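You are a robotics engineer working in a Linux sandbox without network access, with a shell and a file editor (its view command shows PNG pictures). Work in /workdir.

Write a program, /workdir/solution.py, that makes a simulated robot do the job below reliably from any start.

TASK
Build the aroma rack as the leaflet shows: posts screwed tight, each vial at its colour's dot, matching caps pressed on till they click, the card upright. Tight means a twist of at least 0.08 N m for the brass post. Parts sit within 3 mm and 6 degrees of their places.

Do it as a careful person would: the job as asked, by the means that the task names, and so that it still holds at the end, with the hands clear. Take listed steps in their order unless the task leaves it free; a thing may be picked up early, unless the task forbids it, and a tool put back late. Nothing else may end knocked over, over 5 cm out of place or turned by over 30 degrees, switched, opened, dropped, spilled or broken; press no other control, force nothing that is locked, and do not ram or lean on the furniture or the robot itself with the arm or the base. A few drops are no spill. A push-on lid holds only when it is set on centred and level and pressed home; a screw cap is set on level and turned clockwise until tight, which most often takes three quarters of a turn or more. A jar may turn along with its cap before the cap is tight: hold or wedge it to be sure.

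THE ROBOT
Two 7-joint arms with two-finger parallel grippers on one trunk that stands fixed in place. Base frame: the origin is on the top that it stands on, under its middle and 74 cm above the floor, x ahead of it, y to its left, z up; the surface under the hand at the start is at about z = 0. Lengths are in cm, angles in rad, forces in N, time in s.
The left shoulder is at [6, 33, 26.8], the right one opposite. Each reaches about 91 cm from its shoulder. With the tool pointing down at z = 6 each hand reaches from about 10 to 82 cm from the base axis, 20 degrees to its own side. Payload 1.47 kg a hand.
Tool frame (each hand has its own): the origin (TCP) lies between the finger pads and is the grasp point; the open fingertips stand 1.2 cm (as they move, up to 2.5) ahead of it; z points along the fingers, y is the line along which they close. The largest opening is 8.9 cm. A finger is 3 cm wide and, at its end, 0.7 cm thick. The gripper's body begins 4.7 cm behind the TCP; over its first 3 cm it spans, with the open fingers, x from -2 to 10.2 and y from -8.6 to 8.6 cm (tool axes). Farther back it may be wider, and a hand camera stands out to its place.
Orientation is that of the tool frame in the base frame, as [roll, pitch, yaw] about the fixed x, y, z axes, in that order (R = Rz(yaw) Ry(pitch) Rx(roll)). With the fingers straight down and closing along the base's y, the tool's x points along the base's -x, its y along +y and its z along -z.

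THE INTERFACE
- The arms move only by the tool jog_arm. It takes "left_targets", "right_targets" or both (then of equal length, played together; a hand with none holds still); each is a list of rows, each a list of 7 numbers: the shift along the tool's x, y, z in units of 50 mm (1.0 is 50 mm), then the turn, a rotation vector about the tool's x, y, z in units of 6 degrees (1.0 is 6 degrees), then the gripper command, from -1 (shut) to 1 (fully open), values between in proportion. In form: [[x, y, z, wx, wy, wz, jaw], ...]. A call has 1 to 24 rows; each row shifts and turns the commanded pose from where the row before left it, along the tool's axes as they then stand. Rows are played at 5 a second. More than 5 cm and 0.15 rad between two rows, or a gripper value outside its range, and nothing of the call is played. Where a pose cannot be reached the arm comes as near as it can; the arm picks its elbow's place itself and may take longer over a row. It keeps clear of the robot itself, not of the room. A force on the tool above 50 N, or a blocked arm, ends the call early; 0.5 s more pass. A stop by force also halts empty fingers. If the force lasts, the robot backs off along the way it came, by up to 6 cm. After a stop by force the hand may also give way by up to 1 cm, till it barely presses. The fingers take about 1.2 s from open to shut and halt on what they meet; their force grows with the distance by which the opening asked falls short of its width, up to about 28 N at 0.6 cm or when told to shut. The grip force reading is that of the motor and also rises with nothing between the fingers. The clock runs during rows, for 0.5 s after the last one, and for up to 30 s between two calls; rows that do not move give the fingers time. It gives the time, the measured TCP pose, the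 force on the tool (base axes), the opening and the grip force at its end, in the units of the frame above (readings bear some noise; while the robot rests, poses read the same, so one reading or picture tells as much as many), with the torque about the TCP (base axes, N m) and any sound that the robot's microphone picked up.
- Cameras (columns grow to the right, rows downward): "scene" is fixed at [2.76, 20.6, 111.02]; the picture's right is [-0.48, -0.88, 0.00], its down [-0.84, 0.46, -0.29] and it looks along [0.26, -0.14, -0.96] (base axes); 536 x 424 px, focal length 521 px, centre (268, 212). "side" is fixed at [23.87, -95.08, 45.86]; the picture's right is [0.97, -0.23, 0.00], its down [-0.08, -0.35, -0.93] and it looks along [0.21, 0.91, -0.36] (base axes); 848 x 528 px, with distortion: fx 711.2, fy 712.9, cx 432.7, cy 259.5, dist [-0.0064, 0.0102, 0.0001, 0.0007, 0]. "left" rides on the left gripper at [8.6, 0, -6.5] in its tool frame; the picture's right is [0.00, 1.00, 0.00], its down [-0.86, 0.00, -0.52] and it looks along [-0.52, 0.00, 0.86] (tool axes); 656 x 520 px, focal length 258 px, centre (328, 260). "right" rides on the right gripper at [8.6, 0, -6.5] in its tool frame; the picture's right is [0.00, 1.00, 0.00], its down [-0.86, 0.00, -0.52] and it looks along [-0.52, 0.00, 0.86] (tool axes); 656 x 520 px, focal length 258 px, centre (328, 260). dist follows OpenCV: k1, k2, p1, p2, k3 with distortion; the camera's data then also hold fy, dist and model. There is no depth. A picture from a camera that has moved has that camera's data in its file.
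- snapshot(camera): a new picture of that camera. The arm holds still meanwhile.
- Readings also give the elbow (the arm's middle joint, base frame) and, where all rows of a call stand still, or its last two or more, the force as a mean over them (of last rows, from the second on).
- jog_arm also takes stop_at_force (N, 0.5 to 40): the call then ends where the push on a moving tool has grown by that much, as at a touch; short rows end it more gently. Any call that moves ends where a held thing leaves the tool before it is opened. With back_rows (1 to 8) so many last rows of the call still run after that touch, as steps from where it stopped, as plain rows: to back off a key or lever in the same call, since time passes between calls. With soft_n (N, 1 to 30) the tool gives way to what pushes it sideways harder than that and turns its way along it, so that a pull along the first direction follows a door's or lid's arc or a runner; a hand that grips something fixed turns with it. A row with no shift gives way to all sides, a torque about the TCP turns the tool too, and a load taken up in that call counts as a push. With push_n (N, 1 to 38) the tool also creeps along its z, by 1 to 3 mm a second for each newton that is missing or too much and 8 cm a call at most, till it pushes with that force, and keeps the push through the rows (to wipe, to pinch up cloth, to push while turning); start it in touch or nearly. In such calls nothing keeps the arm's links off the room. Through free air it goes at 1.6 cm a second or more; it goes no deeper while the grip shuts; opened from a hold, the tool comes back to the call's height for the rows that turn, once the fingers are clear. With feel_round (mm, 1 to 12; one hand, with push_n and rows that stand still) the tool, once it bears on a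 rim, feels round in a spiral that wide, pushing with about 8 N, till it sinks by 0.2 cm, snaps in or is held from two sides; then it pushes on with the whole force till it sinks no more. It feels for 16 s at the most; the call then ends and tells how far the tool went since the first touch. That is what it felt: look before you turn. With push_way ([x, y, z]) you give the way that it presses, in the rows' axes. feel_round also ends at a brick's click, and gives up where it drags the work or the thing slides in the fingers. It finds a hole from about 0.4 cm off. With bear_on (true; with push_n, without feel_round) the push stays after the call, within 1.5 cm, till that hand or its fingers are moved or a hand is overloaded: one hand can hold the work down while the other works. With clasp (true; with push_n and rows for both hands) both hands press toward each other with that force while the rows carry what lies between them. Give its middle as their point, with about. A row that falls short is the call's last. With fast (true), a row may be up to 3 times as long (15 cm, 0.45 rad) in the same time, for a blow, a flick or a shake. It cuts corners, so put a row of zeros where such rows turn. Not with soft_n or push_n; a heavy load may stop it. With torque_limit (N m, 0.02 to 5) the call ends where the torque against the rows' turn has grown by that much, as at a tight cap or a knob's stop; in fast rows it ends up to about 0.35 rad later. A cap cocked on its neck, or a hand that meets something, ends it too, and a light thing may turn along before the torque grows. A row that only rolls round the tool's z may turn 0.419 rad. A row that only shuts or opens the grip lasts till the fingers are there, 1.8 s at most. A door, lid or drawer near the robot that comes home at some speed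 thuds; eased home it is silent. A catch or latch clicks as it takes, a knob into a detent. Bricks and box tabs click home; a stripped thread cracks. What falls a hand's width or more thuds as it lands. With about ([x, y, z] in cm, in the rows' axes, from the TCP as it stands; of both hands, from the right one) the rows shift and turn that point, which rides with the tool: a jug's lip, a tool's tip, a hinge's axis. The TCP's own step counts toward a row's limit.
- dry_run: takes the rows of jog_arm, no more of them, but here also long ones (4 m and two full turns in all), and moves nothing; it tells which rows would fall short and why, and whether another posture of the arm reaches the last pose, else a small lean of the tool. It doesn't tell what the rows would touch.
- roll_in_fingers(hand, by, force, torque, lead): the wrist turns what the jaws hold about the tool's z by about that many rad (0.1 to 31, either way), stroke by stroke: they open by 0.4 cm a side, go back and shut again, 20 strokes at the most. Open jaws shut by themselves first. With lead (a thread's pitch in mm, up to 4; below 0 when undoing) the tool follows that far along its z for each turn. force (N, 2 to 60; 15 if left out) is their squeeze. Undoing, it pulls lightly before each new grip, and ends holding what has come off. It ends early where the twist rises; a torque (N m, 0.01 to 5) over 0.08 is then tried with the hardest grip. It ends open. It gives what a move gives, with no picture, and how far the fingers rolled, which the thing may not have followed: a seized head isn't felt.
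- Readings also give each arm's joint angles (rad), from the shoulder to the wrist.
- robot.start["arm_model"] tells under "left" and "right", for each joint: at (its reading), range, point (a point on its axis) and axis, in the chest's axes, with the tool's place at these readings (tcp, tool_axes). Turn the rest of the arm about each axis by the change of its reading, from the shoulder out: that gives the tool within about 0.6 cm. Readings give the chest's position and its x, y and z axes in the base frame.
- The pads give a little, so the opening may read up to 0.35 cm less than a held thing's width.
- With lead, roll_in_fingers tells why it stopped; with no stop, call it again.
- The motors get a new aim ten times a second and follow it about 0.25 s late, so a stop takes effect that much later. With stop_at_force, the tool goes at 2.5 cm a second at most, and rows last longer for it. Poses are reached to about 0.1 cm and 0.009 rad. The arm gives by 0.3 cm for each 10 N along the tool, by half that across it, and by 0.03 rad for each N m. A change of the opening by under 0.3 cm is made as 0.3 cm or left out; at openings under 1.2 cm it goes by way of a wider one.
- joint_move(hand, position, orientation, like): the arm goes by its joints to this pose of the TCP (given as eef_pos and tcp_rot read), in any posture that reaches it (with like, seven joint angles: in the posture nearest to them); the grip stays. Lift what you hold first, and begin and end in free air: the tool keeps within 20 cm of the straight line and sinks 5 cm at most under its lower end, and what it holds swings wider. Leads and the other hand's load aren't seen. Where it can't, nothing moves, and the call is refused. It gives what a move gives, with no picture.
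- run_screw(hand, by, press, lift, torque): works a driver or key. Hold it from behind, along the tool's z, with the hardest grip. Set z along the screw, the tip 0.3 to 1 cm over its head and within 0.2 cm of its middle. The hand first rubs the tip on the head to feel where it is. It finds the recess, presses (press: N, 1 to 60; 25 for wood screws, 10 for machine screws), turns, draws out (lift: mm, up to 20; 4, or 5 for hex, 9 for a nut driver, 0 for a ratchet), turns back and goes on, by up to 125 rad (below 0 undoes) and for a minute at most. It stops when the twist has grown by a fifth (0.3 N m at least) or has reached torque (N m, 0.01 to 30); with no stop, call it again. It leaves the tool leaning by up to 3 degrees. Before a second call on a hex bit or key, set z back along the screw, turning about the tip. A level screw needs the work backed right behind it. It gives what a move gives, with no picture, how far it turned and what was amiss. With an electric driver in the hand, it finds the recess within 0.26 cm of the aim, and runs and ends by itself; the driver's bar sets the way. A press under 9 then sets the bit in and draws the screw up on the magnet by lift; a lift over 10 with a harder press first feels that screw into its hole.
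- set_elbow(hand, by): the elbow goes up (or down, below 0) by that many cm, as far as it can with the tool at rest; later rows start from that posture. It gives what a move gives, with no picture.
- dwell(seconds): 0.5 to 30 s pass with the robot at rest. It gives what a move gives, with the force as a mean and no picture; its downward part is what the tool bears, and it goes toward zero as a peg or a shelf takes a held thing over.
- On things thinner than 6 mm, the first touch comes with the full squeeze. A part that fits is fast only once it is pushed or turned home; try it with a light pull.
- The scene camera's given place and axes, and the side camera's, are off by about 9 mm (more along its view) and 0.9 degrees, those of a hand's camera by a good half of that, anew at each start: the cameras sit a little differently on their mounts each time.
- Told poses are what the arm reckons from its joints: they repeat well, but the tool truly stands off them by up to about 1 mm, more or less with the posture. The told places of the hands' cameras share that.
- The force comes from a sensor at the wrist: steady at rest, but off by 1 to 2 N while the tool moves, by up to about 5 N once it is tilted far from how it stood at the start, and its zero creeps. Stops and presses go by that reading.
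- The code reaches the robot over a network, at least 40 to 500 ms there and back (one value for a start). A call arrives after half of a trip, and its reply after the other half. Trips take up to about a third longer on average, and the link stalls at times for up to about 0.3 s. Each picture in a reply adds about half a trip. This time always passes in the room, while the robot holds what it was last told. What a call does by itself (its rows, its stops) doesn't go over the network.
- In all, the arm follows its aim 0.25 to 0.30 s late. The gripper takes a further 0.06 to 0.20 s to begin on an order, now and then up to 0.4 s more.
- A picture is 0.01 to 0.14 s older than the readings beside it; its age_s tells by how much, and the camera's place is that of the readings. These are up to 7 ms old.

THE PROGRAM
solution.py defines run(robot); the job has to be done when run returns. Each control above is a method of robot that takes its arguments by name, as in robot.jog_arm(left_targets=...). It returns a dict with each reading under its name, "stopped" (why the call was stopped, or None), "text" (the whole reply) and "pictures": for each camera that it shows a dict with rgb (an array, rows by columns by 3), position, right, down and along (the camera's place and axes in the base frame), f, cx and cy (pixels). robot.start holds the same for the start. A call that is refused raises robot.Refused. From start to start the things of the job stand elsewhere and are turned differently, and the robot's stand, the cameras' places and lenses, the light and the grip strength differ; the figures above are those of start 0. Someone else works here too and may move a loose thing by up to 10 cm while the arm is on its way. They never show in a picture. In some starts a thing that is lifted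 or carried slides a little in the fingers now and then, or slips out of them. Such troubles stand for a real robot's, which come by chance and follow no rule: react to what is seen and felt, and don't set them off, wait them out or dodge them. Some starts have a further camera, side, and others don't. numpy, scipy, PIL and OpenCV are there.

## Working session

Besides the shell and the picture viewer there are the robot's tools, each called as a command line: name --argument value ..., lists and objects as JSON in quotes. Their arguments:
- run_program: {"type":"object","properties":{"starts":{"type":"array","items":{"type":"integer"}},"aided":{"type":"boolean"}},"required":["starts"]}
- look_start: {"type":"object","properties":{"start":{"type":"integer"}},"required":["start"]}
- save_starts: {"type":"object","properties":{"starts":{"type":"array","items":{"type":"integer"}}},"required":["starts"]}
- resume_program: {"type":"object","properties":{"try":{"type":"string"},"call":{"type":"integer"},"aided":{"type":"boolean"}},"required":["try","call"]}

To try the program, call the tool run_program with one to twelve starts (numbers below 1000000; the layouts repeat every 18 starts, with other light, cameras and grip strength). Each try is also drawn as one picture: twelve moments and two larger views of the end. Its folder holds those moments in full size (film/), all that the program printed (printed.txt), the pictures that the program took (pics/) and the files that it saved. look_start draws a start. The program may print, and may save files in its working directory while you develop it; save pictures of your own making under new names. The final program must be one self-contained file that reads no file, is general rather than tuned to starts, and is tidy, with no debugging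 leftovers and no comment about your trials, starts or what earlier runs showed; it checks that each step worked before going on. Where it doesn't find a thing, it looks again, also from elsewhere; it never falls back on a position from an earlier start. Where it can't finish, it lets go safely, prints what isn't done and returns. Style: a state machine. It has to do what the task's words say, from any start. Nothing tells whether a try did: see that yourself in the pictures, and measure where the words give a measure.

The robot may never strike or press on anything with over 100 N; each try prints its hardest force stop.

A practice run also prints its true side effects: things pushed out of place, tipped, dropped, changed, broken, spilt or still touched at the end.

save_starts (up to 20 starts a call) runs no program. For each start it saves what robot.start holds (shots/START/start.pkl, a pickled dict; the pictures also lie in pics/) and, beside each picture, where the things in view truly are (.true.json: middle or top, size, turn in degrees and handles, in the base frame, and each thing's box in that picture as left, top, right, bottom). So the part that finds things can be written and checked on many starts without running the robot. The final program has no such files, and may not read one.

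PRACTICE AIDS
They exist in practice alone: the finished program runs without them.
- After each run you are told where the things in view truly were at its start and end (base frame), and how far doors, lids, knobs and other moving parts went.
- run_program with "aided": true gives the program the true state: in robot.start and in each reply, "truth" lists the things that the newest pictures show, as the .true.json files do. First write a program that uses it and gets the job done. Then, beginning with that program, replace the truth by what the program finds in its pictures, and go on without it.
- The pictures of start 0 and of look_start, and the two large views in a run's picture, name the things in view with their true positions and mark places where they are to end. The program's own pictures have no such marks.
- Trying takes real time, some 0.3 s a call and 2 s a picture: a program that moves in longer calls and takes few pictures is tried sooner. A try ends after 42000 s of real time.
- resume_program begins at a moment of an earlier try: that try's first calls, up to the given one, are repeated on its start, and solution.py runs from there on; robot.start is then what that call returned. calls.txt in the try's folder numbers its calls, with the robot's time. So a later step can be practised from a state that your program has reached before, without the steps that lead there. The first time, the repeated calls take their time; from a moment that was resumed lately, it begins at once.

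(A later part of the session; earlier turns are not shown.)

```bash
cd /workdir; cat src/i_grip.py
```

```text
# ---------------------------------------------------------------------------------------------
# Choosing grips
# ---------------------------------------------------------------------------------------------

WIDTHS = {"base": BASE[1], "rail": RAIL[1], "card": CARD[1], "post": 2 * POST_RADIUS, "vial": 2 * VIAL_RADIUS,
          "cap": 2 * CAP_RADIUS}
PAD_HALF, PAD_LENGTH = 1.5, 3.0

Grip = namedtuple("Grip", "cost tool width opening")
Way = namedtuple("Way", "cost frame tool rise posture")
Carry = namedtuple("Carry", "cost hand grip pick place")


def with_plays(cost, tips, rotation, width):
    """A grip with the fingertips' middle at tips: approached wide open, and barely open for tight places."""
    tool = pose(tips - rotation[:, 2] * reach_of_tips(width), rotation)
    return [Grip(cost + extra, tool, width, min(OPEN, width + 2 * play)) for play, extra in ((0.8, 0.0), (0.3, 0.9))]


def end_grips(kind, lowest, pitches, short=0.0):
    """Grips from above the upper end of a round part, down to that height and so far short of its axis."""
    grips = []
    for pitch in pitches:
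        rotation, lean = tool_down(0, pitch * DEG), abs(math.sin(pitch * DEG))
        tips = EZ * (lowest + PAD_HALF * lean) + EX * np.sign(rotation[0, 2]) * (1.3 * lean - short)
        grips += with_plays(abs(pitch) / 20 + 2 * short, tips, rotation, WIDTHS[kind])
    return grips


def side_grips(kind, heights, pitches, best_pitch):
    """Grips across a round part, centred at the heights, no deeper than they can be while it lies."""
    grips, axis = [], np.outer(np.arange(-4, 4, 0.05), EZ)
    for (rank, height), pitch, less in itertools.product(enumerate(heights), pitches, (0.0, 0.22)):
        for rotation in (tool_down(0, pitch * DEG), tool_down(0, -pitch * DEG)):
            depth = min(1.0, WIDTHS[kind] / 2 - 0.16) - less - PAD_HALF * abs(math.cos(pitch * DEG))
            tips = EX * np.sign(rotation[0, 2]) * depth
            local = (axis - tips) @ rotation
            held = axis[(np.abs(local[:, 0]) < PAD_HALF) & (local[:, 2] < 0) & (local[:, 2] > -PAD_LENGTH)]
            cost = 0.3 * rank + abs(pitch - best_pitch) / 25 + 5 * less
            grips += with_plays(cost, tips + height * EZ - held.mean(0), rotation, WIDTHS[kind])
    return grips


def tipping_grips(frame):
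    """Grips on a cap, upright in the frame, whose fingertips clear the ground both as it stands and as it lies."""
    grips = []
    for rank, pitch in enumerate(symmetric(60, 66, 53, 46)):
        rotation, angle = tool_down(0, pitch * DEG), abs(pitch * DEG)
        beyond = np.sign(rotation[0, 2]) * (CAP_RADIUS - 0.22 - PAD_HALF * math.cos(angle))
        tips = beyond, 0, 0.22 + PAD_HALF * math.sin(angle)
        grips += with_plays(0.5 + 0.15 * rank, apply(frame, tips), frame[:3, :3] @ rotation, WIDTHS["cap"])
    return grips


def lengthwise_grips(kind):
    """Grips on both ends of a round part that lies; they serve where its sides cannot be reached."""
    grips = []
    for (shift, depth, cost), sense in itertools.product(((0, 0.6, 1.5), (1.0, 0.45, 2), (-1.0, 0.45, 2)), (1, -1)):
        rotation = np.column_stack([sense * EY, sense * EZ, EX])
        grips += with_plays(cost, np.array([depth, shift, HEIGHTS[kind] / 2]), rotation, HEIGHTS[kind])
    return grips if HEIGHTS[kind] < OPEN - 1 else []


def flat_grips(kind, lowest, offsets, pitches, extra=0.0):
    """Grips from above across the width of the base, the rail or the card."""
    grips = []
    for (rank, x), pitch, yaw in itertools.product(enumerate(offsets), pitches, (0, math.pi)):
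        tips = np.array([x, 0, lowest + PAD_HALF * abs(math.sin(pitch * DEG))])
        grips += with_plays(extra + abs(pitch) / 20 + 0.3 * rank, tips, tool_down(yaw, pitch * DEG), WIDTHS[kind])
    return grips


def edge_grips(heights, pitches):
    """Grips on the side edges of a card that lies with its y up; those with pitch > 0 serve once it is upright too."""
    grips = []
    for (rank, pitch), (order, height), sense in itertools.product(enumerate(pitches), enumerate(heights), (1, -1)):
        forward = -EY * math.cos(pitch * DEG) - EZ * math.sin(pitch * DEG)
        tips = height * EZ + (PAD_HALF * abs(math.sin(pitch * DEG)) - 0.04) * EY
        rotation = np.column_stack([np.cross(sense * EX, forward), sense * EX, forward])
        grips += with_plays(0.4 * rank + 0.2 * order, tips, rotation, CARD[0])
    return grips


def symmetries(kind, angles=range(0, 360, 15)):
    angles = angles if kind in PAINTED else (0, 180) if kind == "rail" else (0,)
    return np.array([flat_pose(0, 0, 0, angle * DEG) for angle in angles])


def spun_level(frame):
    """The pose of a round part that lies, turned about its axis so that its y is level."""
    across = unit(np.cross(EZ, frame[:3, 2]))
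    return pose(frame[:3, 3], np.column_stack([np.cross(across, frame[:3, 2]), across, frame[:3, 2]]))


BASE_OFFSETS = (1, 3, -1, 5, -3, 7, -5)
# Grips with which a part goes into its seat, and for round parts those to stand it up or lay it down.
SEAT_GRIPS = {
    "base": flat_grips("base", 0.4, BASE_OFFSETS, symmetric(0, 15, 30))
    + flat_grips("base", 1.12, BASE_OFFSETS, symmetric(0, 15), 1.5),
    "rail": flat_grips("rail", 0.16, symmetric(0, 2.2, 4.4, 6.6), (0,)),
    "card": flat_grips("card", 5.5, (0,), symmetric(0, 15, 30)),
    "post": end_grips("post", 1.7, (0,)),
    "vial": end_grips("vial", 7.0, symmetric(0, 15, 30)),
    "cap": end_grips("cap", 0.25, (0,))}
STAND_GRIPS = {
    "post": end_grips("post", 1.7, symmetric(0, 15, 30, 45)) + side_grips("post", (3.2, 2.4), (65, 50, 78), 65),
    "vial": end_grips("vial", 6.0, symmetric(0, 15, 30, 45))
    + side_grips("vial", (6.0, 7.0, 5.0, 7.8), (65, 50, 78), 65),
    "cap": end_grips("cap", 0.25, symmetric(0, 15, 30, 45, 60)) + tipping_grips(np.eye(4))
    + end_grips("cap", 0.2, symmetric(2, 12, 22, 32), 0.9)}
LAY_HEIGHTS = {"post": (2.2, 3.3, 1.0), "vial": (4.6, 3.6, 5.6, 2.6, 6.6, 1.6, 7.6), "cap": (0.85,)}
LAY_GRIPS = {kind: side_grips(kind, heights, (90, 75, 105, 60, 120, 45, 135), 90) + lengthwise_grips(kind)
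             for kind, heights in LAY_HEIGHTS.items()}
LAY_GRIPS["cap"] += tipping_grips(pose(CAP_HEIGHT * EZ, turn(EY * math.pi)))
LAY_GRIPS["card"] = edge_grips((4.5, 2.5, 6.5, 1.0, 8.0), symmetric(0, 20, 40))
EDGE_GRIPS = edge_grips((6.5, 4.5), (30, 18, 45))
DETOUR = 2.5


class GripPlanner:
    """Finds a hand and a grip with which a part can be both taken and set where it has to go."""

    def __init__(self, planner):
        self.planner, self.world = planner, planner.world
        self.avoid, self.failures = [], Counter()

    def shun(self, part, carry, way):
        """Makes a way that has failed, and the hand that tried it, dearer for later plans."""
        self.avoid.append(way.tool)
        self.failures[part, carry.hand] += 1

    def rise(self, part, frame):
        """How far over this pose the hand, with the part or without, is clear of the things around."""
        middle = middle_of(part, frame)
        around = {"base": 22, "rail": 17}.get(part.kind, 9)
        tops = [solid.frame[2, 3] + solid.extent[2] for solid in self.world.things([part])
                if solid.distance(np.array([*middle[:2], solid.frame[2, 3]])) < around]
        return max([6.0] + [top + 2.8 - min(frame[2, 3], middle[2]) for top in tops])

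    def squeeze(self, part, tools, grip, least=0.14):
        """What it costs that the hand comes near things on its way down to the tools; inf if too near."""
        costs = 5 * np.abs(tools[:, 2, 1])
        costs[(np.abs(tools[:, 2, 1]) > 0.4) | (tools[:, 2, 2] > -0.15)] = np.inf
        for failed in self.avoid:
            costs += 1.5 * (np.abs(tools - failed)[:, :3].max(1) < (0.3, 0.3, 0.3, 0.6)).all(1)
        for width, heights in ((grip.width, (0,)), (grip.opening, (0,)), (grip.opening, (0, 1, 2.2, 3.5, 5, 7))):
            todo = np.flatnonzero(costs < np.inf)
            if len(todo):
                line = np.stack([shifted(tools[todo], height * EZ) for height in heights], 1)
                ground, others = (gaps.min(1) for gaps in self.planner.hand_gaps(line, width, [part]))
                fits = (ground > least - 0.06) & (others > least)
                costs[todo] += np.where(fits, 2 * np.maximum(0, 0.7 - others) ** 2, np.inf)
        return costs

    def open_ways(self, part, places, grip, facing=None):
        """The ways down to the places, given as (cost, pose), on which the hand has room."""
        ways = []
        for cost, frame in places:
            if part.kind in PAINTED and is_lying(frame):
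                frames = spun_level(frame) @ symmetries(part.kind, np.add.outer((0, 180), (0, 7, -7, 15, -15)).ravel())
            else:
                frames = frame @ symmetries(part.kind)
            tools, rise = frames @ grip.tool, self.rise(part, frame)
            costs = cost + self.squeeze(part, tools, grip)
            if facing is not None:
                costs += 0.1 * np.clip(((tools[:, :3, 3] - facing) * tools[:, :3, 0])[:, :2].sum(1), 0, 12)
            ways += [Way(*way, rise, None) for way in zip(costs, frames, tools) if way[0] < np.inf]
        return sorted(ways, key=lambda way: way.cost)[:60]

    def best_way(self, hand, ways, opening):
        lines = np.array([[shifted(way.tool, share * way.rise * EZ) for share in (1, 0.5, 0)] for way in ways])
        postures, costs = self.planner.postures(hand, lines, opening)
        costs += [way.cost for way in ways]
        best = int(np.argmin(costs))
        return ways[best]._replace(cost=costs[best], posture=postures[best])

    def carry(self, part, goals, grips, facing=None):
        """The cheapest carry of the part to one of the goals, given as (cost, pose); None if there is none."""
        best = None
        for grip in sorted(grips, key=lambda grip: grip.cost):
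            if best is not None and best.cost < grip.cost + 0.6:
                break
            picks = self.open_ways(part, [(0.0, part.pose)], grip)
            places = self.open_ways(part, goals, grip, facing) if picks else []
            for hand in HANDS if places else ():
                pick = self.best_way(hand, picks, grip.opening)
                if pick.cost < np.inf:
                    place = self.best_way(hand, places, grip.opening)
                    cost = grip.cost + pick.cost + place.cost + 0.5 * self.failures[part, hand]
                    if cost < (np.inf if best is None else best.cost):
                        best = Carry(cost, hand, grip, pick, place)
        return best

    def room_for(self, part, frames, margin):
        """The gap, up to the margin, that the part would have to other things at each of the poses."""
        return clearance(self.world.things([part]) + self.world.frame + self.world.room(),
                         place_spheres(frames, COVERS[part.kind]), margin)

    def stands(self, part, near, count=3):
        """Free places on the board, as (cost, pose), to stand a round part on; close to the point is cheap."""
        world = self.world
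        frames = world.board @ np.array([flat_pose(x, y, BOARD_TOP)
                                         for x in range(-12, 13, 2) for y in range(-34, 35, 2)])
        points = frames[:, :3, 3]
        costs = 0.01 * np.linalg.norm(points - near, axis=1) + 0.4 * (6 - self.room_for(part, frames, 6.0))
        costs += 0.03 * np.abs(points[:, 0] - 35) + 0.02 * np.maximum(0, np.abs(points[:, 1]) - 20)
        chosen = []
        for index in np.argsort(costs):
            if len(chosen) < count and all(length(points[index] - points[other]) > 7 for other in chosen):
                chosen.append(index)
        return [(costs[index] - costs.min(), frames[index]) for index in chosen]

    def couches(self, part, near):
        """Free places, as (cost, pose), to lay a round part or the card down on."""
        middle = pose(-HEIGHTS[part.kind] / 2 * EZ)
        places = [(cost, lying_pose(frame[:3, 3] + WIDTHS[part.kind] / 2 * EZ, yaw) @ middle)
                  for cost, frame in self.stands(part, near, 2) for yaw in np.arange(0, 360, 45) * DEG]
        return [(cost, frame) for cost, frame in places if self.room_for(part, frame[None], 1.0)[0] > 0.3]

    def bed_costs(self, frames):
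        """How ill each pose suits the base: it has to lie wholly on the board, clear of things and in easy reach."""
        corners = place_spheres(frames, sphere_grid((-19, 19), (-3.9, 3.9), (0,), 0))[..., :3]
        gaps, rows = self.room_for(self.world.base, frames, 4.0), frames @ (ROW_X, 0, 0, 1)
        swept = place_spheres(frames, sphere_grid((ROW_X - PIN_HOLE_X, ROW_X + PIN_HOLE_X), (ROW_Y,), (9.5,), 5.5))
        gaps = np.minimum(gaps, 4 * clearance(self.world.things([self.world.base]) + self.world.frame, swept, 1.0))
        costs = 0.5 * (4 - gaps) + 0.12 * np.abs(rows[:, 0] - 30) + 0.03 * np.abs(rows[:, 1]) + np.abs(frames[:, 0, 0])
        return np.where(self.world.on_board(corners, 0.3).all(1) & (gaps > 0.8), costs, np.inf)

    def beds(self, count=6):
        """The best places for the base, as (cost, pose)."""
        world = self.world
        yaw = math.copysign(math.pi / 2, heading((inverse(world.board) @ world.base.pose)[:3, 0]))
        frames = world.board @ np.array([flat_pose(x, y, BOARD_TOP, yaw + skew * DEG) for x in range(-11, 11)
                                         for y in range(-12, 13, 2) for skew in symmetric(0, 10, 20)])
        costs = self.bed_costs(frames)
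        return [(costs[index], frames[index]) for index in np.argsort(costs)[:count] if costs[index] < np.inf]

    def base_carry(self):
        """A carry that puts the base flat on the board in easy reach; None if it lies well enough."""
        base, beds = self.world.base, self.beds()
        here = self.bed_costs(base.pose[None])[0] if tilt(base.pose) < 0.7 * DEG else np.inf
        if not beds or here < beds[0][0] + 1.0:
            return None
        carry = self.carry(base, beds, SEAT_GRIPS["base"])
        if carry is None and here == np.inf:
            raise Hopeless("the base cannot be gripped")
        return carry

    def next_carry(self, part, seats):
        """The next carry on the part's way to a seat: that seat, or None for a place in between, and the carry."""
        base, kind, options = self.world.base.pose, part.kind, []
        grips = SEAT_GRIPS[kind] if part.pose[2, 2] > 0.7 else []
        stopovers = [(self.stands, STAND_GRIPS), (self.couches, LAY_GRIPS)] if kind in PAINTED else []
        if kind == "card" and is_lying(part.pose):
            seats, grips = [seats[0], seats[0] @ flat_pose(0, 0, 0, math.pi)], EDGE_GRIPS
            stopovers = [(self.couches, LAY_GRIPS)]
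        for seat in seats:
            carry = self.carry(part, [(0.0, base @ seat)], grips, apply(base, (ROW_X, 0, 0)))
            options += [(carry.cost, seat, carry)] if carry else []
        detour, near = DETOUR if options else 0.0, (part.pose[:3, 3] + apply(base, seats[0][:3, 3])) / 2
        for goals, grips in stopovers:
            if all(option[0] > detour + 0.5 for option in options):
                carry = self.carry(part, goals(part, near), grips[kind])
                options += [(carry.cost + detour, None, carry)] if carry else []
            detour += DETOUR
        return min(options, key=lambda option: option[0], default=(0, None, None))[1:]

    def shifts(self, part):
        """Level shifts, as (cost, shift), that would slide a hemmed-in part into the open; the best come first."""
        world, frame = self.world, part.pose
        along = frame[:3, 0] if part.kind == "rail" else frame[:3, 2] if is_lying(frame) else None
        if along is None:
            ways = [(0.0, level(angle * DEG)) for angle in range(0, 360, 30)]
        else:
            ways = [(0.8 * (skew != 0), level(heading(along) + (back + skew) * DEG))
                    for back in (0, 180) for skew in symmetric(0, 20)]
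        options = []
        for (cost, way), far in itertools.product(ways, (4, 7, 11, 16)):
            path = np.array([shifted(frame, step * way) for step in range(far + 1)])
            over_ground = clearance(world.ground(), place_spheres(path, COVERS[part.kind]))
            gaps = np.minimum(self.room_for(part, path, 5.0), 5 + 20 * over_ground)
            end = middle_of(part, path[-1])[:2]
            if gaps.min() > min(gaps[0], 0) - 0.25 and ((TABLE_LOW + 10 < end) & (end < TABLE_HIGH - 10)).all():
                options.append((cost + 0.12 * far - self.room_for(part, path[-1:], 4.0)[0], far * way))
        return sorted(options, key=lambda option: option[0])

    def push(self, part):
        """A stroke of the shut fingertips that slides the part into the open, as a carry; None if there is none."""
        leans = [lean for lean in itertools.product(symmetric(0, 15, 30), repeat=2) if math.hypot(*lean) < 35]
        turns = np.array([pose(rotation=tool_down(yaw * DEG, pitch * DEG, roll * DEG))
                          for yaw in range(0, 360, 30) for pitch, roll in leans])
        turns = turns @ pose(-reach_of_tips(0.0) * EZ)
        fingers, body = place_spheres(turns, hand_spheres(0.0)), place_spheres(part.pose, COVERS[part.kind])
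        turns[:, 2, 3] -= (fingers[..., 2] - fingers[..., 3]).min(1)
        rise, best = self.rise(part, part.pose), None
        for cost, shift in self.shifts(part)[:12]:
            if best is not None and best.cost < cost + 1:
                break
            way = unit(shift)
            *rear, radius = body[np.argmin(body[:, :3] @ way - body[:, 3])]
            tips = rear - (radius + 2.3) * way
            tips[2] = max(rear[2] - radius, self.world.floor(tips + np.outer((-1.5, 0, 1.5), way)).max()) + 0.28
            starts, stroke = shifted(turns, tips), shift + 1.5 * way
            costs = cost + 4 * (1 + starts[:, 2, 2]) + np.abs(starts[:, :3, 0] @ way)
            steps = [(height * EZ, ()) for height in (0, 1.5, 3, 5, 7)]
            steps += [(share * stroke + height * EZ, [part]) for share in np.linspace(1, 0.1, 10) for height in (0, 4)]
            for step, without in steps:
                todo = np.flatnonzero(costs < np.inf)
                if len(todo):
                    gaps = np.min(self.planner.hand_gaps(shifted(starts[todo], step), 0.0, without), 0)
                    costs[todo[gaps < 0.15]] = np.inf
            todo = np.argsort(costs)[:min(60, np.isfinite(costs).sum())]
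            lines = np.stack([shifted(starts[todo], step)
                              for step in (rise * EZ, 0, stroke / 2, stroke, stroke + rise * EZ)], 1)
            for hand in HANDS if len(todo) else ():
                postures, strain = self.planner.postures(hand, lines, 0.0)
                strain += costs[todo] + 0.5 * self.failures[part, hand]
                index = np.argmin(strain)
                if strain[index] < (np.inf if best is None else best.cost):
                    ways = [Way(0.0, shifted(part.pose, moved), lines[index, row], rise, postures[index])
                            for moved, row in ((0, 1), (shift, 3))]
                    best = Carry(strain[index], hand, Grip(0.0, None, 0.0, 0.0), *ways)
        return best
```

```bash
cd /workdir; cat dev/bycall.py; sed -n '586,625p' runs/047_start469/calls.txt | cut -c1-220; ls runs/047_start469/pics | sed -n '160,180p'
```

```text
import cv2,glob,numpy as np,sys
d=glob.glob('/workdir/runs/'+sys.argv[1]+'*')[0]
f=sorted(glob.glob(d+'/pics/*.png'),key=lambda x:int(x.split('/')[-1].split('_')[0])); f=[x for x in f if not x.split('/')[-1].startswith('000')]
snaps=[int(l.split()[0]) for l in open(d+'/calls.txt') if 'snapshot' in l]
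ims=[]
for a in sys.argv[2:]:
    im=cv2.imread(f[snaps.index(int(a))]); cv2.putText(im,a,(5,20),0,0.7,(0,0,255),2); ims.append(im)
n=2 if len(ims) in (2,4) else 3 if len(ims)>1 else 1
while len(ims)%n: ims.append(ims[0]*0)
cv2.imwrite('/workdir/v/a.png',np.vstack([np.hstack(ims[i:i+n]) for i in range(0,len(ims),n)])); print(len(f),len(snaps))
586 1187.7 s jog_arm
587 1187.7 s snapshot
588 1190.6 s joint_move
589 1191.7 s jog_arm
590 1191.8 s snapshot
591 1196.9 s joint_move
592 1198.7 s jog_arm
593 1198.8 s snapshot
594 1201.8 s joint_move
595 1202.8 s jog_arm
596 1202.9 s snapshot
597 1208.3 s joint_move
598 1211.9 s joint_move
599 1214.1 s jog_arm
600 1214.2 s snapshot
601 1216.1 s jog_arm
602 1220.6 s jog_arm
603 1220.7 s snapshot
604 1221.8 s jog_arm
605 1223.6 s jog_arm
606 1226.3 s jog_arm
607 1228.3 s jog_arm
608 1230.3 s jog_arm
609 1231.6 s joint_move
610 1232.6 s jog_arm
611 1232.7 s snapshot
612 1236.0 s joint_move
613 1237.1 s jog_arm
614 1237.2 s snapshot
615 1242.5 s jog_arm
616 1244.2 s joint_move
617 1245.2 s jog_arm
618 1245.3 s snapshot
619 1250.2 s jog_arm
620 1255.5 s jog_arm
621 1256.7 s jog_arm
622 1258.9 s jog_arm
623 1260.4 s joint_move
624 1262.9 s jog_arm
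625 1263.0 s snapshot
324_left.png
330_right.json
330_right.png
333_right.json
333_right.png
335_right.json
335_right.png
338_right.json
338_right.png
342_right.json
342_right.png
344_right.json
344_right.png
346_right.json
346_right.png
351_right.json
351_right.png
354_right.json
354_right.png
357_right.json
357_right.png
```

```bash
cd /workdir; python dev/bycall.py 047_start469 596 600 603 611 618 625
```

```text
188 188
```

View /workdir/v/a.png

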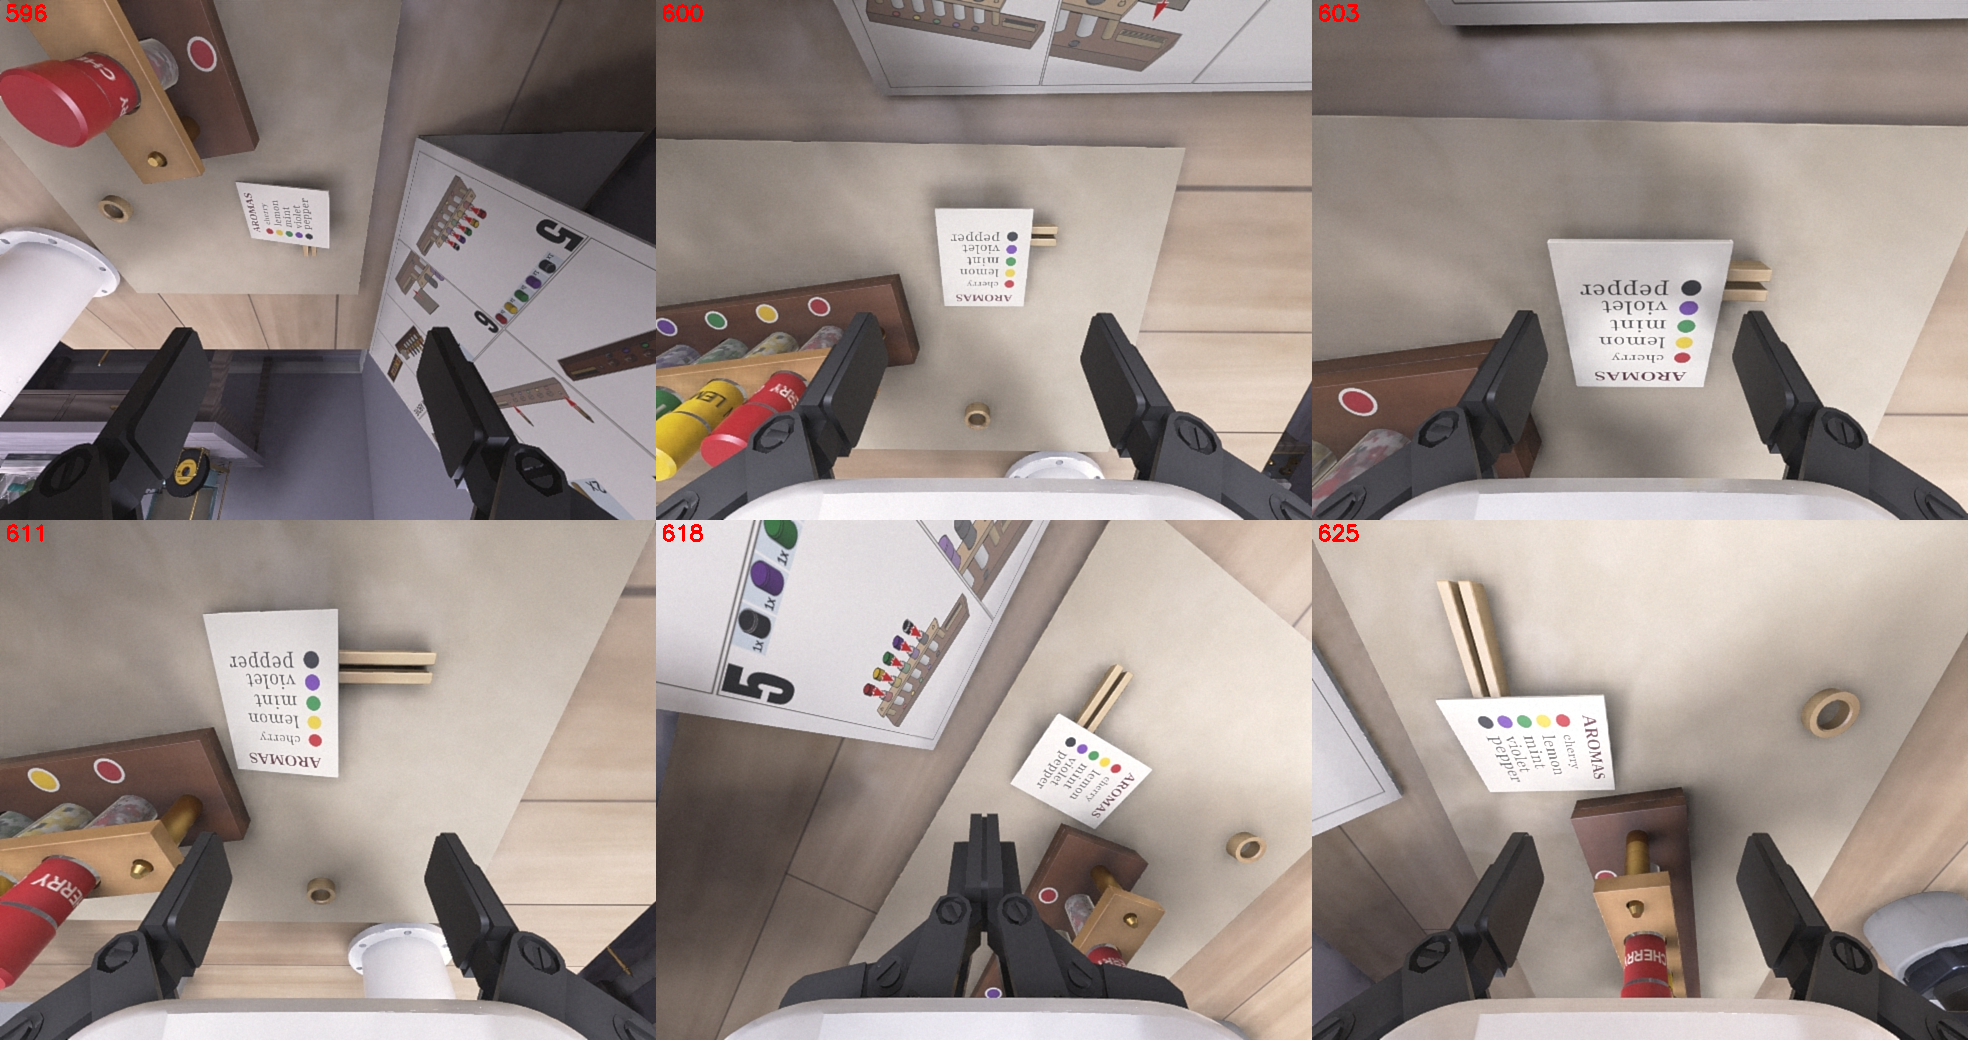

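```bash
cd /workdir; ls -t dev | head -60 | tr '\n' ' '; echo; cat dev/ds.py; for f in $(ls -t dev/p*.py | head -3); do echo "=== $f"; cat $f; done
```

```text
lib.py t67.py t66.py _b.txt _a.txt t64.py _e.py t65.py t63.py t62.py t61.py t60.py p13.py bycall.py strip.py unused.py t59.py t58.py _tail.py p12.py t57.py t56.py t55.py _p.py t54.py t53.py p11.py mkres.py t52.py t51.py t50.py tro.sh t49.py t48.py t47.py t46.py t45.py tr.py t44.py t43.py t42.py t24.py p10.py t41.py t40.py t39.py t38.py t34.py t37.py t36.py t35.py ds.py crops.py p9.py t33.py t32.py t31.py t30.py note.py t15.py 
import sys,pickle,time; sys.path.insert(0,'/workdir/dev')
from lib import *
from viz import tile
np.set_printoptions(precision=2,suppress=True,linewidth=220)
ALL=list(range(18))+[108,115]
def load(s):
    d=pickle.load(open(f'/workdir/data/{s}.pkl','rb')); mounts={h:np.eye(4) for h in HANDS}; views=[]
    for l in d['log']:
        p=dict(l['pic']); p['rgb']=cv2.imdecode(p['rgb'],1)
        v=View(p,camera_pose(p),l['cam'],l['tool'],l['opening'],mounts); v.tag=l['tag']; v.raw=p['rgb']; views.append(v)
    return views,d['truth'],d['start']
def get(truth,name): return [t for t in truth if name in t['name']]
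def draw(v,items,scale=2,crop=None,hiders=()):
    im=cv2.resize(np.ascontiguousarray(v.raw[:,:,::-1]),None,fx=scale,fy=scale,interpolation=cv2.INTER_CUBIC)
    allp=[]
    for o,f in items:
        P,T=o.seen(f,v,hiders)
        for u in v.project(P):
            allp.append(u); cv2.circle(im,tuple(np.round(((u+0.5)*scale-0.5)*16).astype(int)),14,(0,255,0),-1,cv2.LINE_AA,4)
    if crop is not None:
        c=(v.project(np.array(crop[0],float))+0.5)*scale
        im=cv2.getRectSubPix(im,(crop[1],crop[1] if len(crop)<3 else crop[2]),tuple(map(float,np.round(c))))
    return im
def vortho(v,frame,xr,yr,res=0.02,grid=1):
    import viz
    return viz.ortho(v.raw,frame[:3,3],frame[:3,0],frame[:3,1],xr,yr,res,grid,pr=v.project)
def loadcal(s):
    views,truth,start=load(s); m,F=pickle.load(open(f'/workdir/data/{s}.cal','rb')); views[0].mounts.update(m)
    w=World(); b=get(truth,'board')[0]; w.board=flat_pose(*b['centre'][:2],0,(b['yaw']+90)*DEG); w.base.pose=F
    return views,truth,w,start
import glob
def states(run):
    d=sorted(glob.glob('/workdir/runs/'+run+'*'))[0]; out={}
    with open(d+'/state.pkl','rb') as f:
        while True:
            try: s=pickle.load(f)
            except EOFError: break
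            out[s['n']]=s
    return out
def view_of(s,mounts=None):
    p=dict(s['pic']); p['rgb']=cv2.imdecode(p['rgb'],1); told=camera_pose(p)
    v=View(p,told,s['hand'],told@s['tfc'],s['opening'],mounts or s['mounts']); v.raw=p['rgb']; return v
def world_at(s):
    w=World(); w.board=s['board']; pl=Planner(pickle.load(open('/workdir/data/3.world','rb'))[1],w)
    for p in w.parts: p.pose=s['poses'][p.name]; p.seat=s['seats'][p.name]
    return w,pl
def eyes_of(w):
    e=Eyes.__new__(Eyes); e.world=w; return e
def tname(p): return {'vial': NAMES.get(p.colour), 'cap': p.colour}.get(p.kind, p.kind)
def terr(p,truth):
    ts=[t for t in truth if tname(p) in t['name']]
    if p.pose is None or not ts: return None
    c=middle_of(p); t=min(ts,key=lambda t:length(c-t['centre'])); return c-t['centre'],tilt(p.pose)/DEG-t['tilt']
=== dev/p13.py

def run(robot):
    job = Job(Spy(robot)); TRUTH['eyes'] = job.eyes
    job.survey(); job.eyes.snap('left')
    for part in job.world.parts:
        if part.pose is not None: note('FOUND', part.name, part=part, frame=part.pose)
=== dev/p12.py

def restore(robot):
    r = robot.dwell(seconds=0.5)
    st = min(EMB['states'], key=lambda s: sum(length(s['q'][h] - r[h + '_joint angles']) for h in HANDS))
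    start = dict(r); start.update(EMB['start']); start['pictures'] = {h: robot.snapshot(camera=h)['pictures'][h] for h in HANDS}
    spy = Spy(robot); spy.start = start
    job = Job(spy); TRUTH['eyes'] = job.eyes; w = job.world
    job.eyes.mounts.update(st['mounts']); job.eyes.tool_from_camera = st['tfc']; w.board = st['board']
    for p in w.parts:
        p.pose, p.seat = st['poses'][p.name], st['seats'][p.name]; p.done = p is not w.card
    w.dots = [v.colour for v in sorted(w.vials, key=lambda v: v.seat[0, 3])]
    for h in HANDS: job.body.jaw[h] = job.body.opening(h)
    return job

def run(robot):
    job = restore(robot)
    w, body, hands, eyes, part, fitter = job.world, job.body, job.hands, job.eyes, job.world.card, job.fitter
    seat, carry = hands.grips.next_carry(part, w.free_seats(part))
    hands.approach(part, carry); hand = carry.hand; hands.lift()
    view = hands.bring(carry.place)
    frame = fitter.sight(seat, view)
    hands.gauge(w.base.pose @ shifted(seat, -2.0 * EY))
    body.go(hand, shifted(body.aim[hand], 2.1 * EZ), speed=4)
    body.go(hand, shifted(hands.tool_for(frame), 2.1 * EZ), stop_at_force=TOUCH)
    frame = fitter.sight(seat, hands.check_load())
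    for dx, dy in [(0, 0.15), (0, -0.15), (0, 0.25), (0, -0.25), (0.25, 0), (-0.25, 0), (0.2, 0.2), (-0.2, -0.2), (-0.25, 0.15)]:
        goal = hands.tool_for(frame @ pose((dx, dy, 0)))
        body.move(hand, shifted(goal, 1.7 * EZ), speed=3, stop_at_force=TOUCH)
        body.move(hand, shifted(goal, -0.6 * EZ), speed=1.5, stop_at_force=TOUCH)
        h0 = hands.height_over(frame); t0 = body.reading['t']
        if h0 > 0.3:
            body.call('jog_arm', **{hand + '_targets': body.still_rows(hand, 4)}, push_n=8, feel_round=3, push_way=(-body.tool(hand)[2, :3]).tolist())
            body.take_aim(hand)
        note('FEEL', (dx, dy), h0, hands.height_over(frame), (inverse(frame) @ hands.held_pose())[:3, 3], body.reading['t'] - t0, body.force(hand), body.reading['stopped'], [l[:200] for l in body.reading['text'].splitlines() if 'feel' in l or 'felt' in l or 'touch' in l])
        body.go(hand, shifted(body.aim[hand], (2.1 - hands.height_over(frame)) * EZ), speed=3)
        frame = fitter.sight(seat, hands.check_load())
    hands.lower(frame, 1.18, 0.3)
    hands.release(frame); body.back_off(hand)
=== dev/p11.py

def restore(robot):
    r = robot.dwell(seconds=0.5)
    st = min(EMB['states'], key=lambda s: sum(length(s['q'][h] - r[h + '_joint angles']) for h in HANDS))
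    start = dict(r); start.update(EMB['start']); start['pictures'] = {h: robot.snapshot(camera=h)['pictures'][h] for h in HANDS}
    spy = Spy(robot); spy.start = start
    job = Job(spy); TRUTH['eyes'] = job.eyes; w = job.world
    job.eyes.mounts.update(st['mounts']); job.eyes.tool_from_camera = st['tfc']; w.board = st['board']
    for p in w.parts:
        p.pose, p.seat = st['poses'][p.name], st['seats'][p.name]; p.done = p is not w.card
    w.dots = [v.colour for v in sorted(w.vials, key=lambda v: v.seat[0, 3])]
    for h in HANDS: job.body.jaw[h] = job.body.opening(h)
    return job

def run(robot):
    job = restore(robot)
    w, body, hands, eyes, part = job.world, job.body, job.hands, job.eyes, job.world.card
    rng = np.random.default_rng(SEED + int(abs(w.board[0, 3]) * 1000))
    seat, carry = hands.grips.next_carry(part, w.free_seats(part))
    hands.approach(part, carry); hand = carry.hand
    body.set_jaw(hand, 0.0)
    if MODE == 'lift':
        h = rng.uniform(2.0, 5.0); mode = f'lift {h:.1f}'
        body.go(hand, shifted(body.aim[hand], h * EZ + (*rng.normal(0, 0.2, 2), 0)), speed=5)
        body.jaw[hand] = 1.5
        body.move(hand, shifted(body.aim[hand], 3.5 * EZ), speed=8, settle=3)
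    else:
        body.back_off(hand)
        way = (carry.place.tool - body.aim[hand])[:3, 3] * (1, 1, 0); share = rng.uniform(0.2, 0.8)
        up = max(0, carry.place.tool[2, 3] + carry.place.rise - body.aim[hand][2, 3]) * share + rng.uniform(1, 4); mode = f'move {share:.1f} z {body.aim[hand][2, 3] + up:.0f}'
        turned = pose(body.aim[hand][:3, 3] + up * EZ + way * share, turn(EZ * rng.uniform(-0.8, 0.8)) @ body.aim[hand][:3, :3])
        body.move(hand, shifted(body.aim[hand], up * EZ), turned)
        body.jaw[hand] = 1.5
        body.move(hand, shifted(body.aim[hand], 5 * unit(way) + 2 * EZ), speed=12, settle=2)
    part.last, part.pose = apply(body.tool(hand), (0, 0, 0)), None
    body.rest(2.0)
    note('DROP', mode, part.last, [t for t in robot.snapshot(camera='scene').get('truth', []) if 'card' in t['name']])
    job.survey = job.choose
    job.run(); note('END')
```

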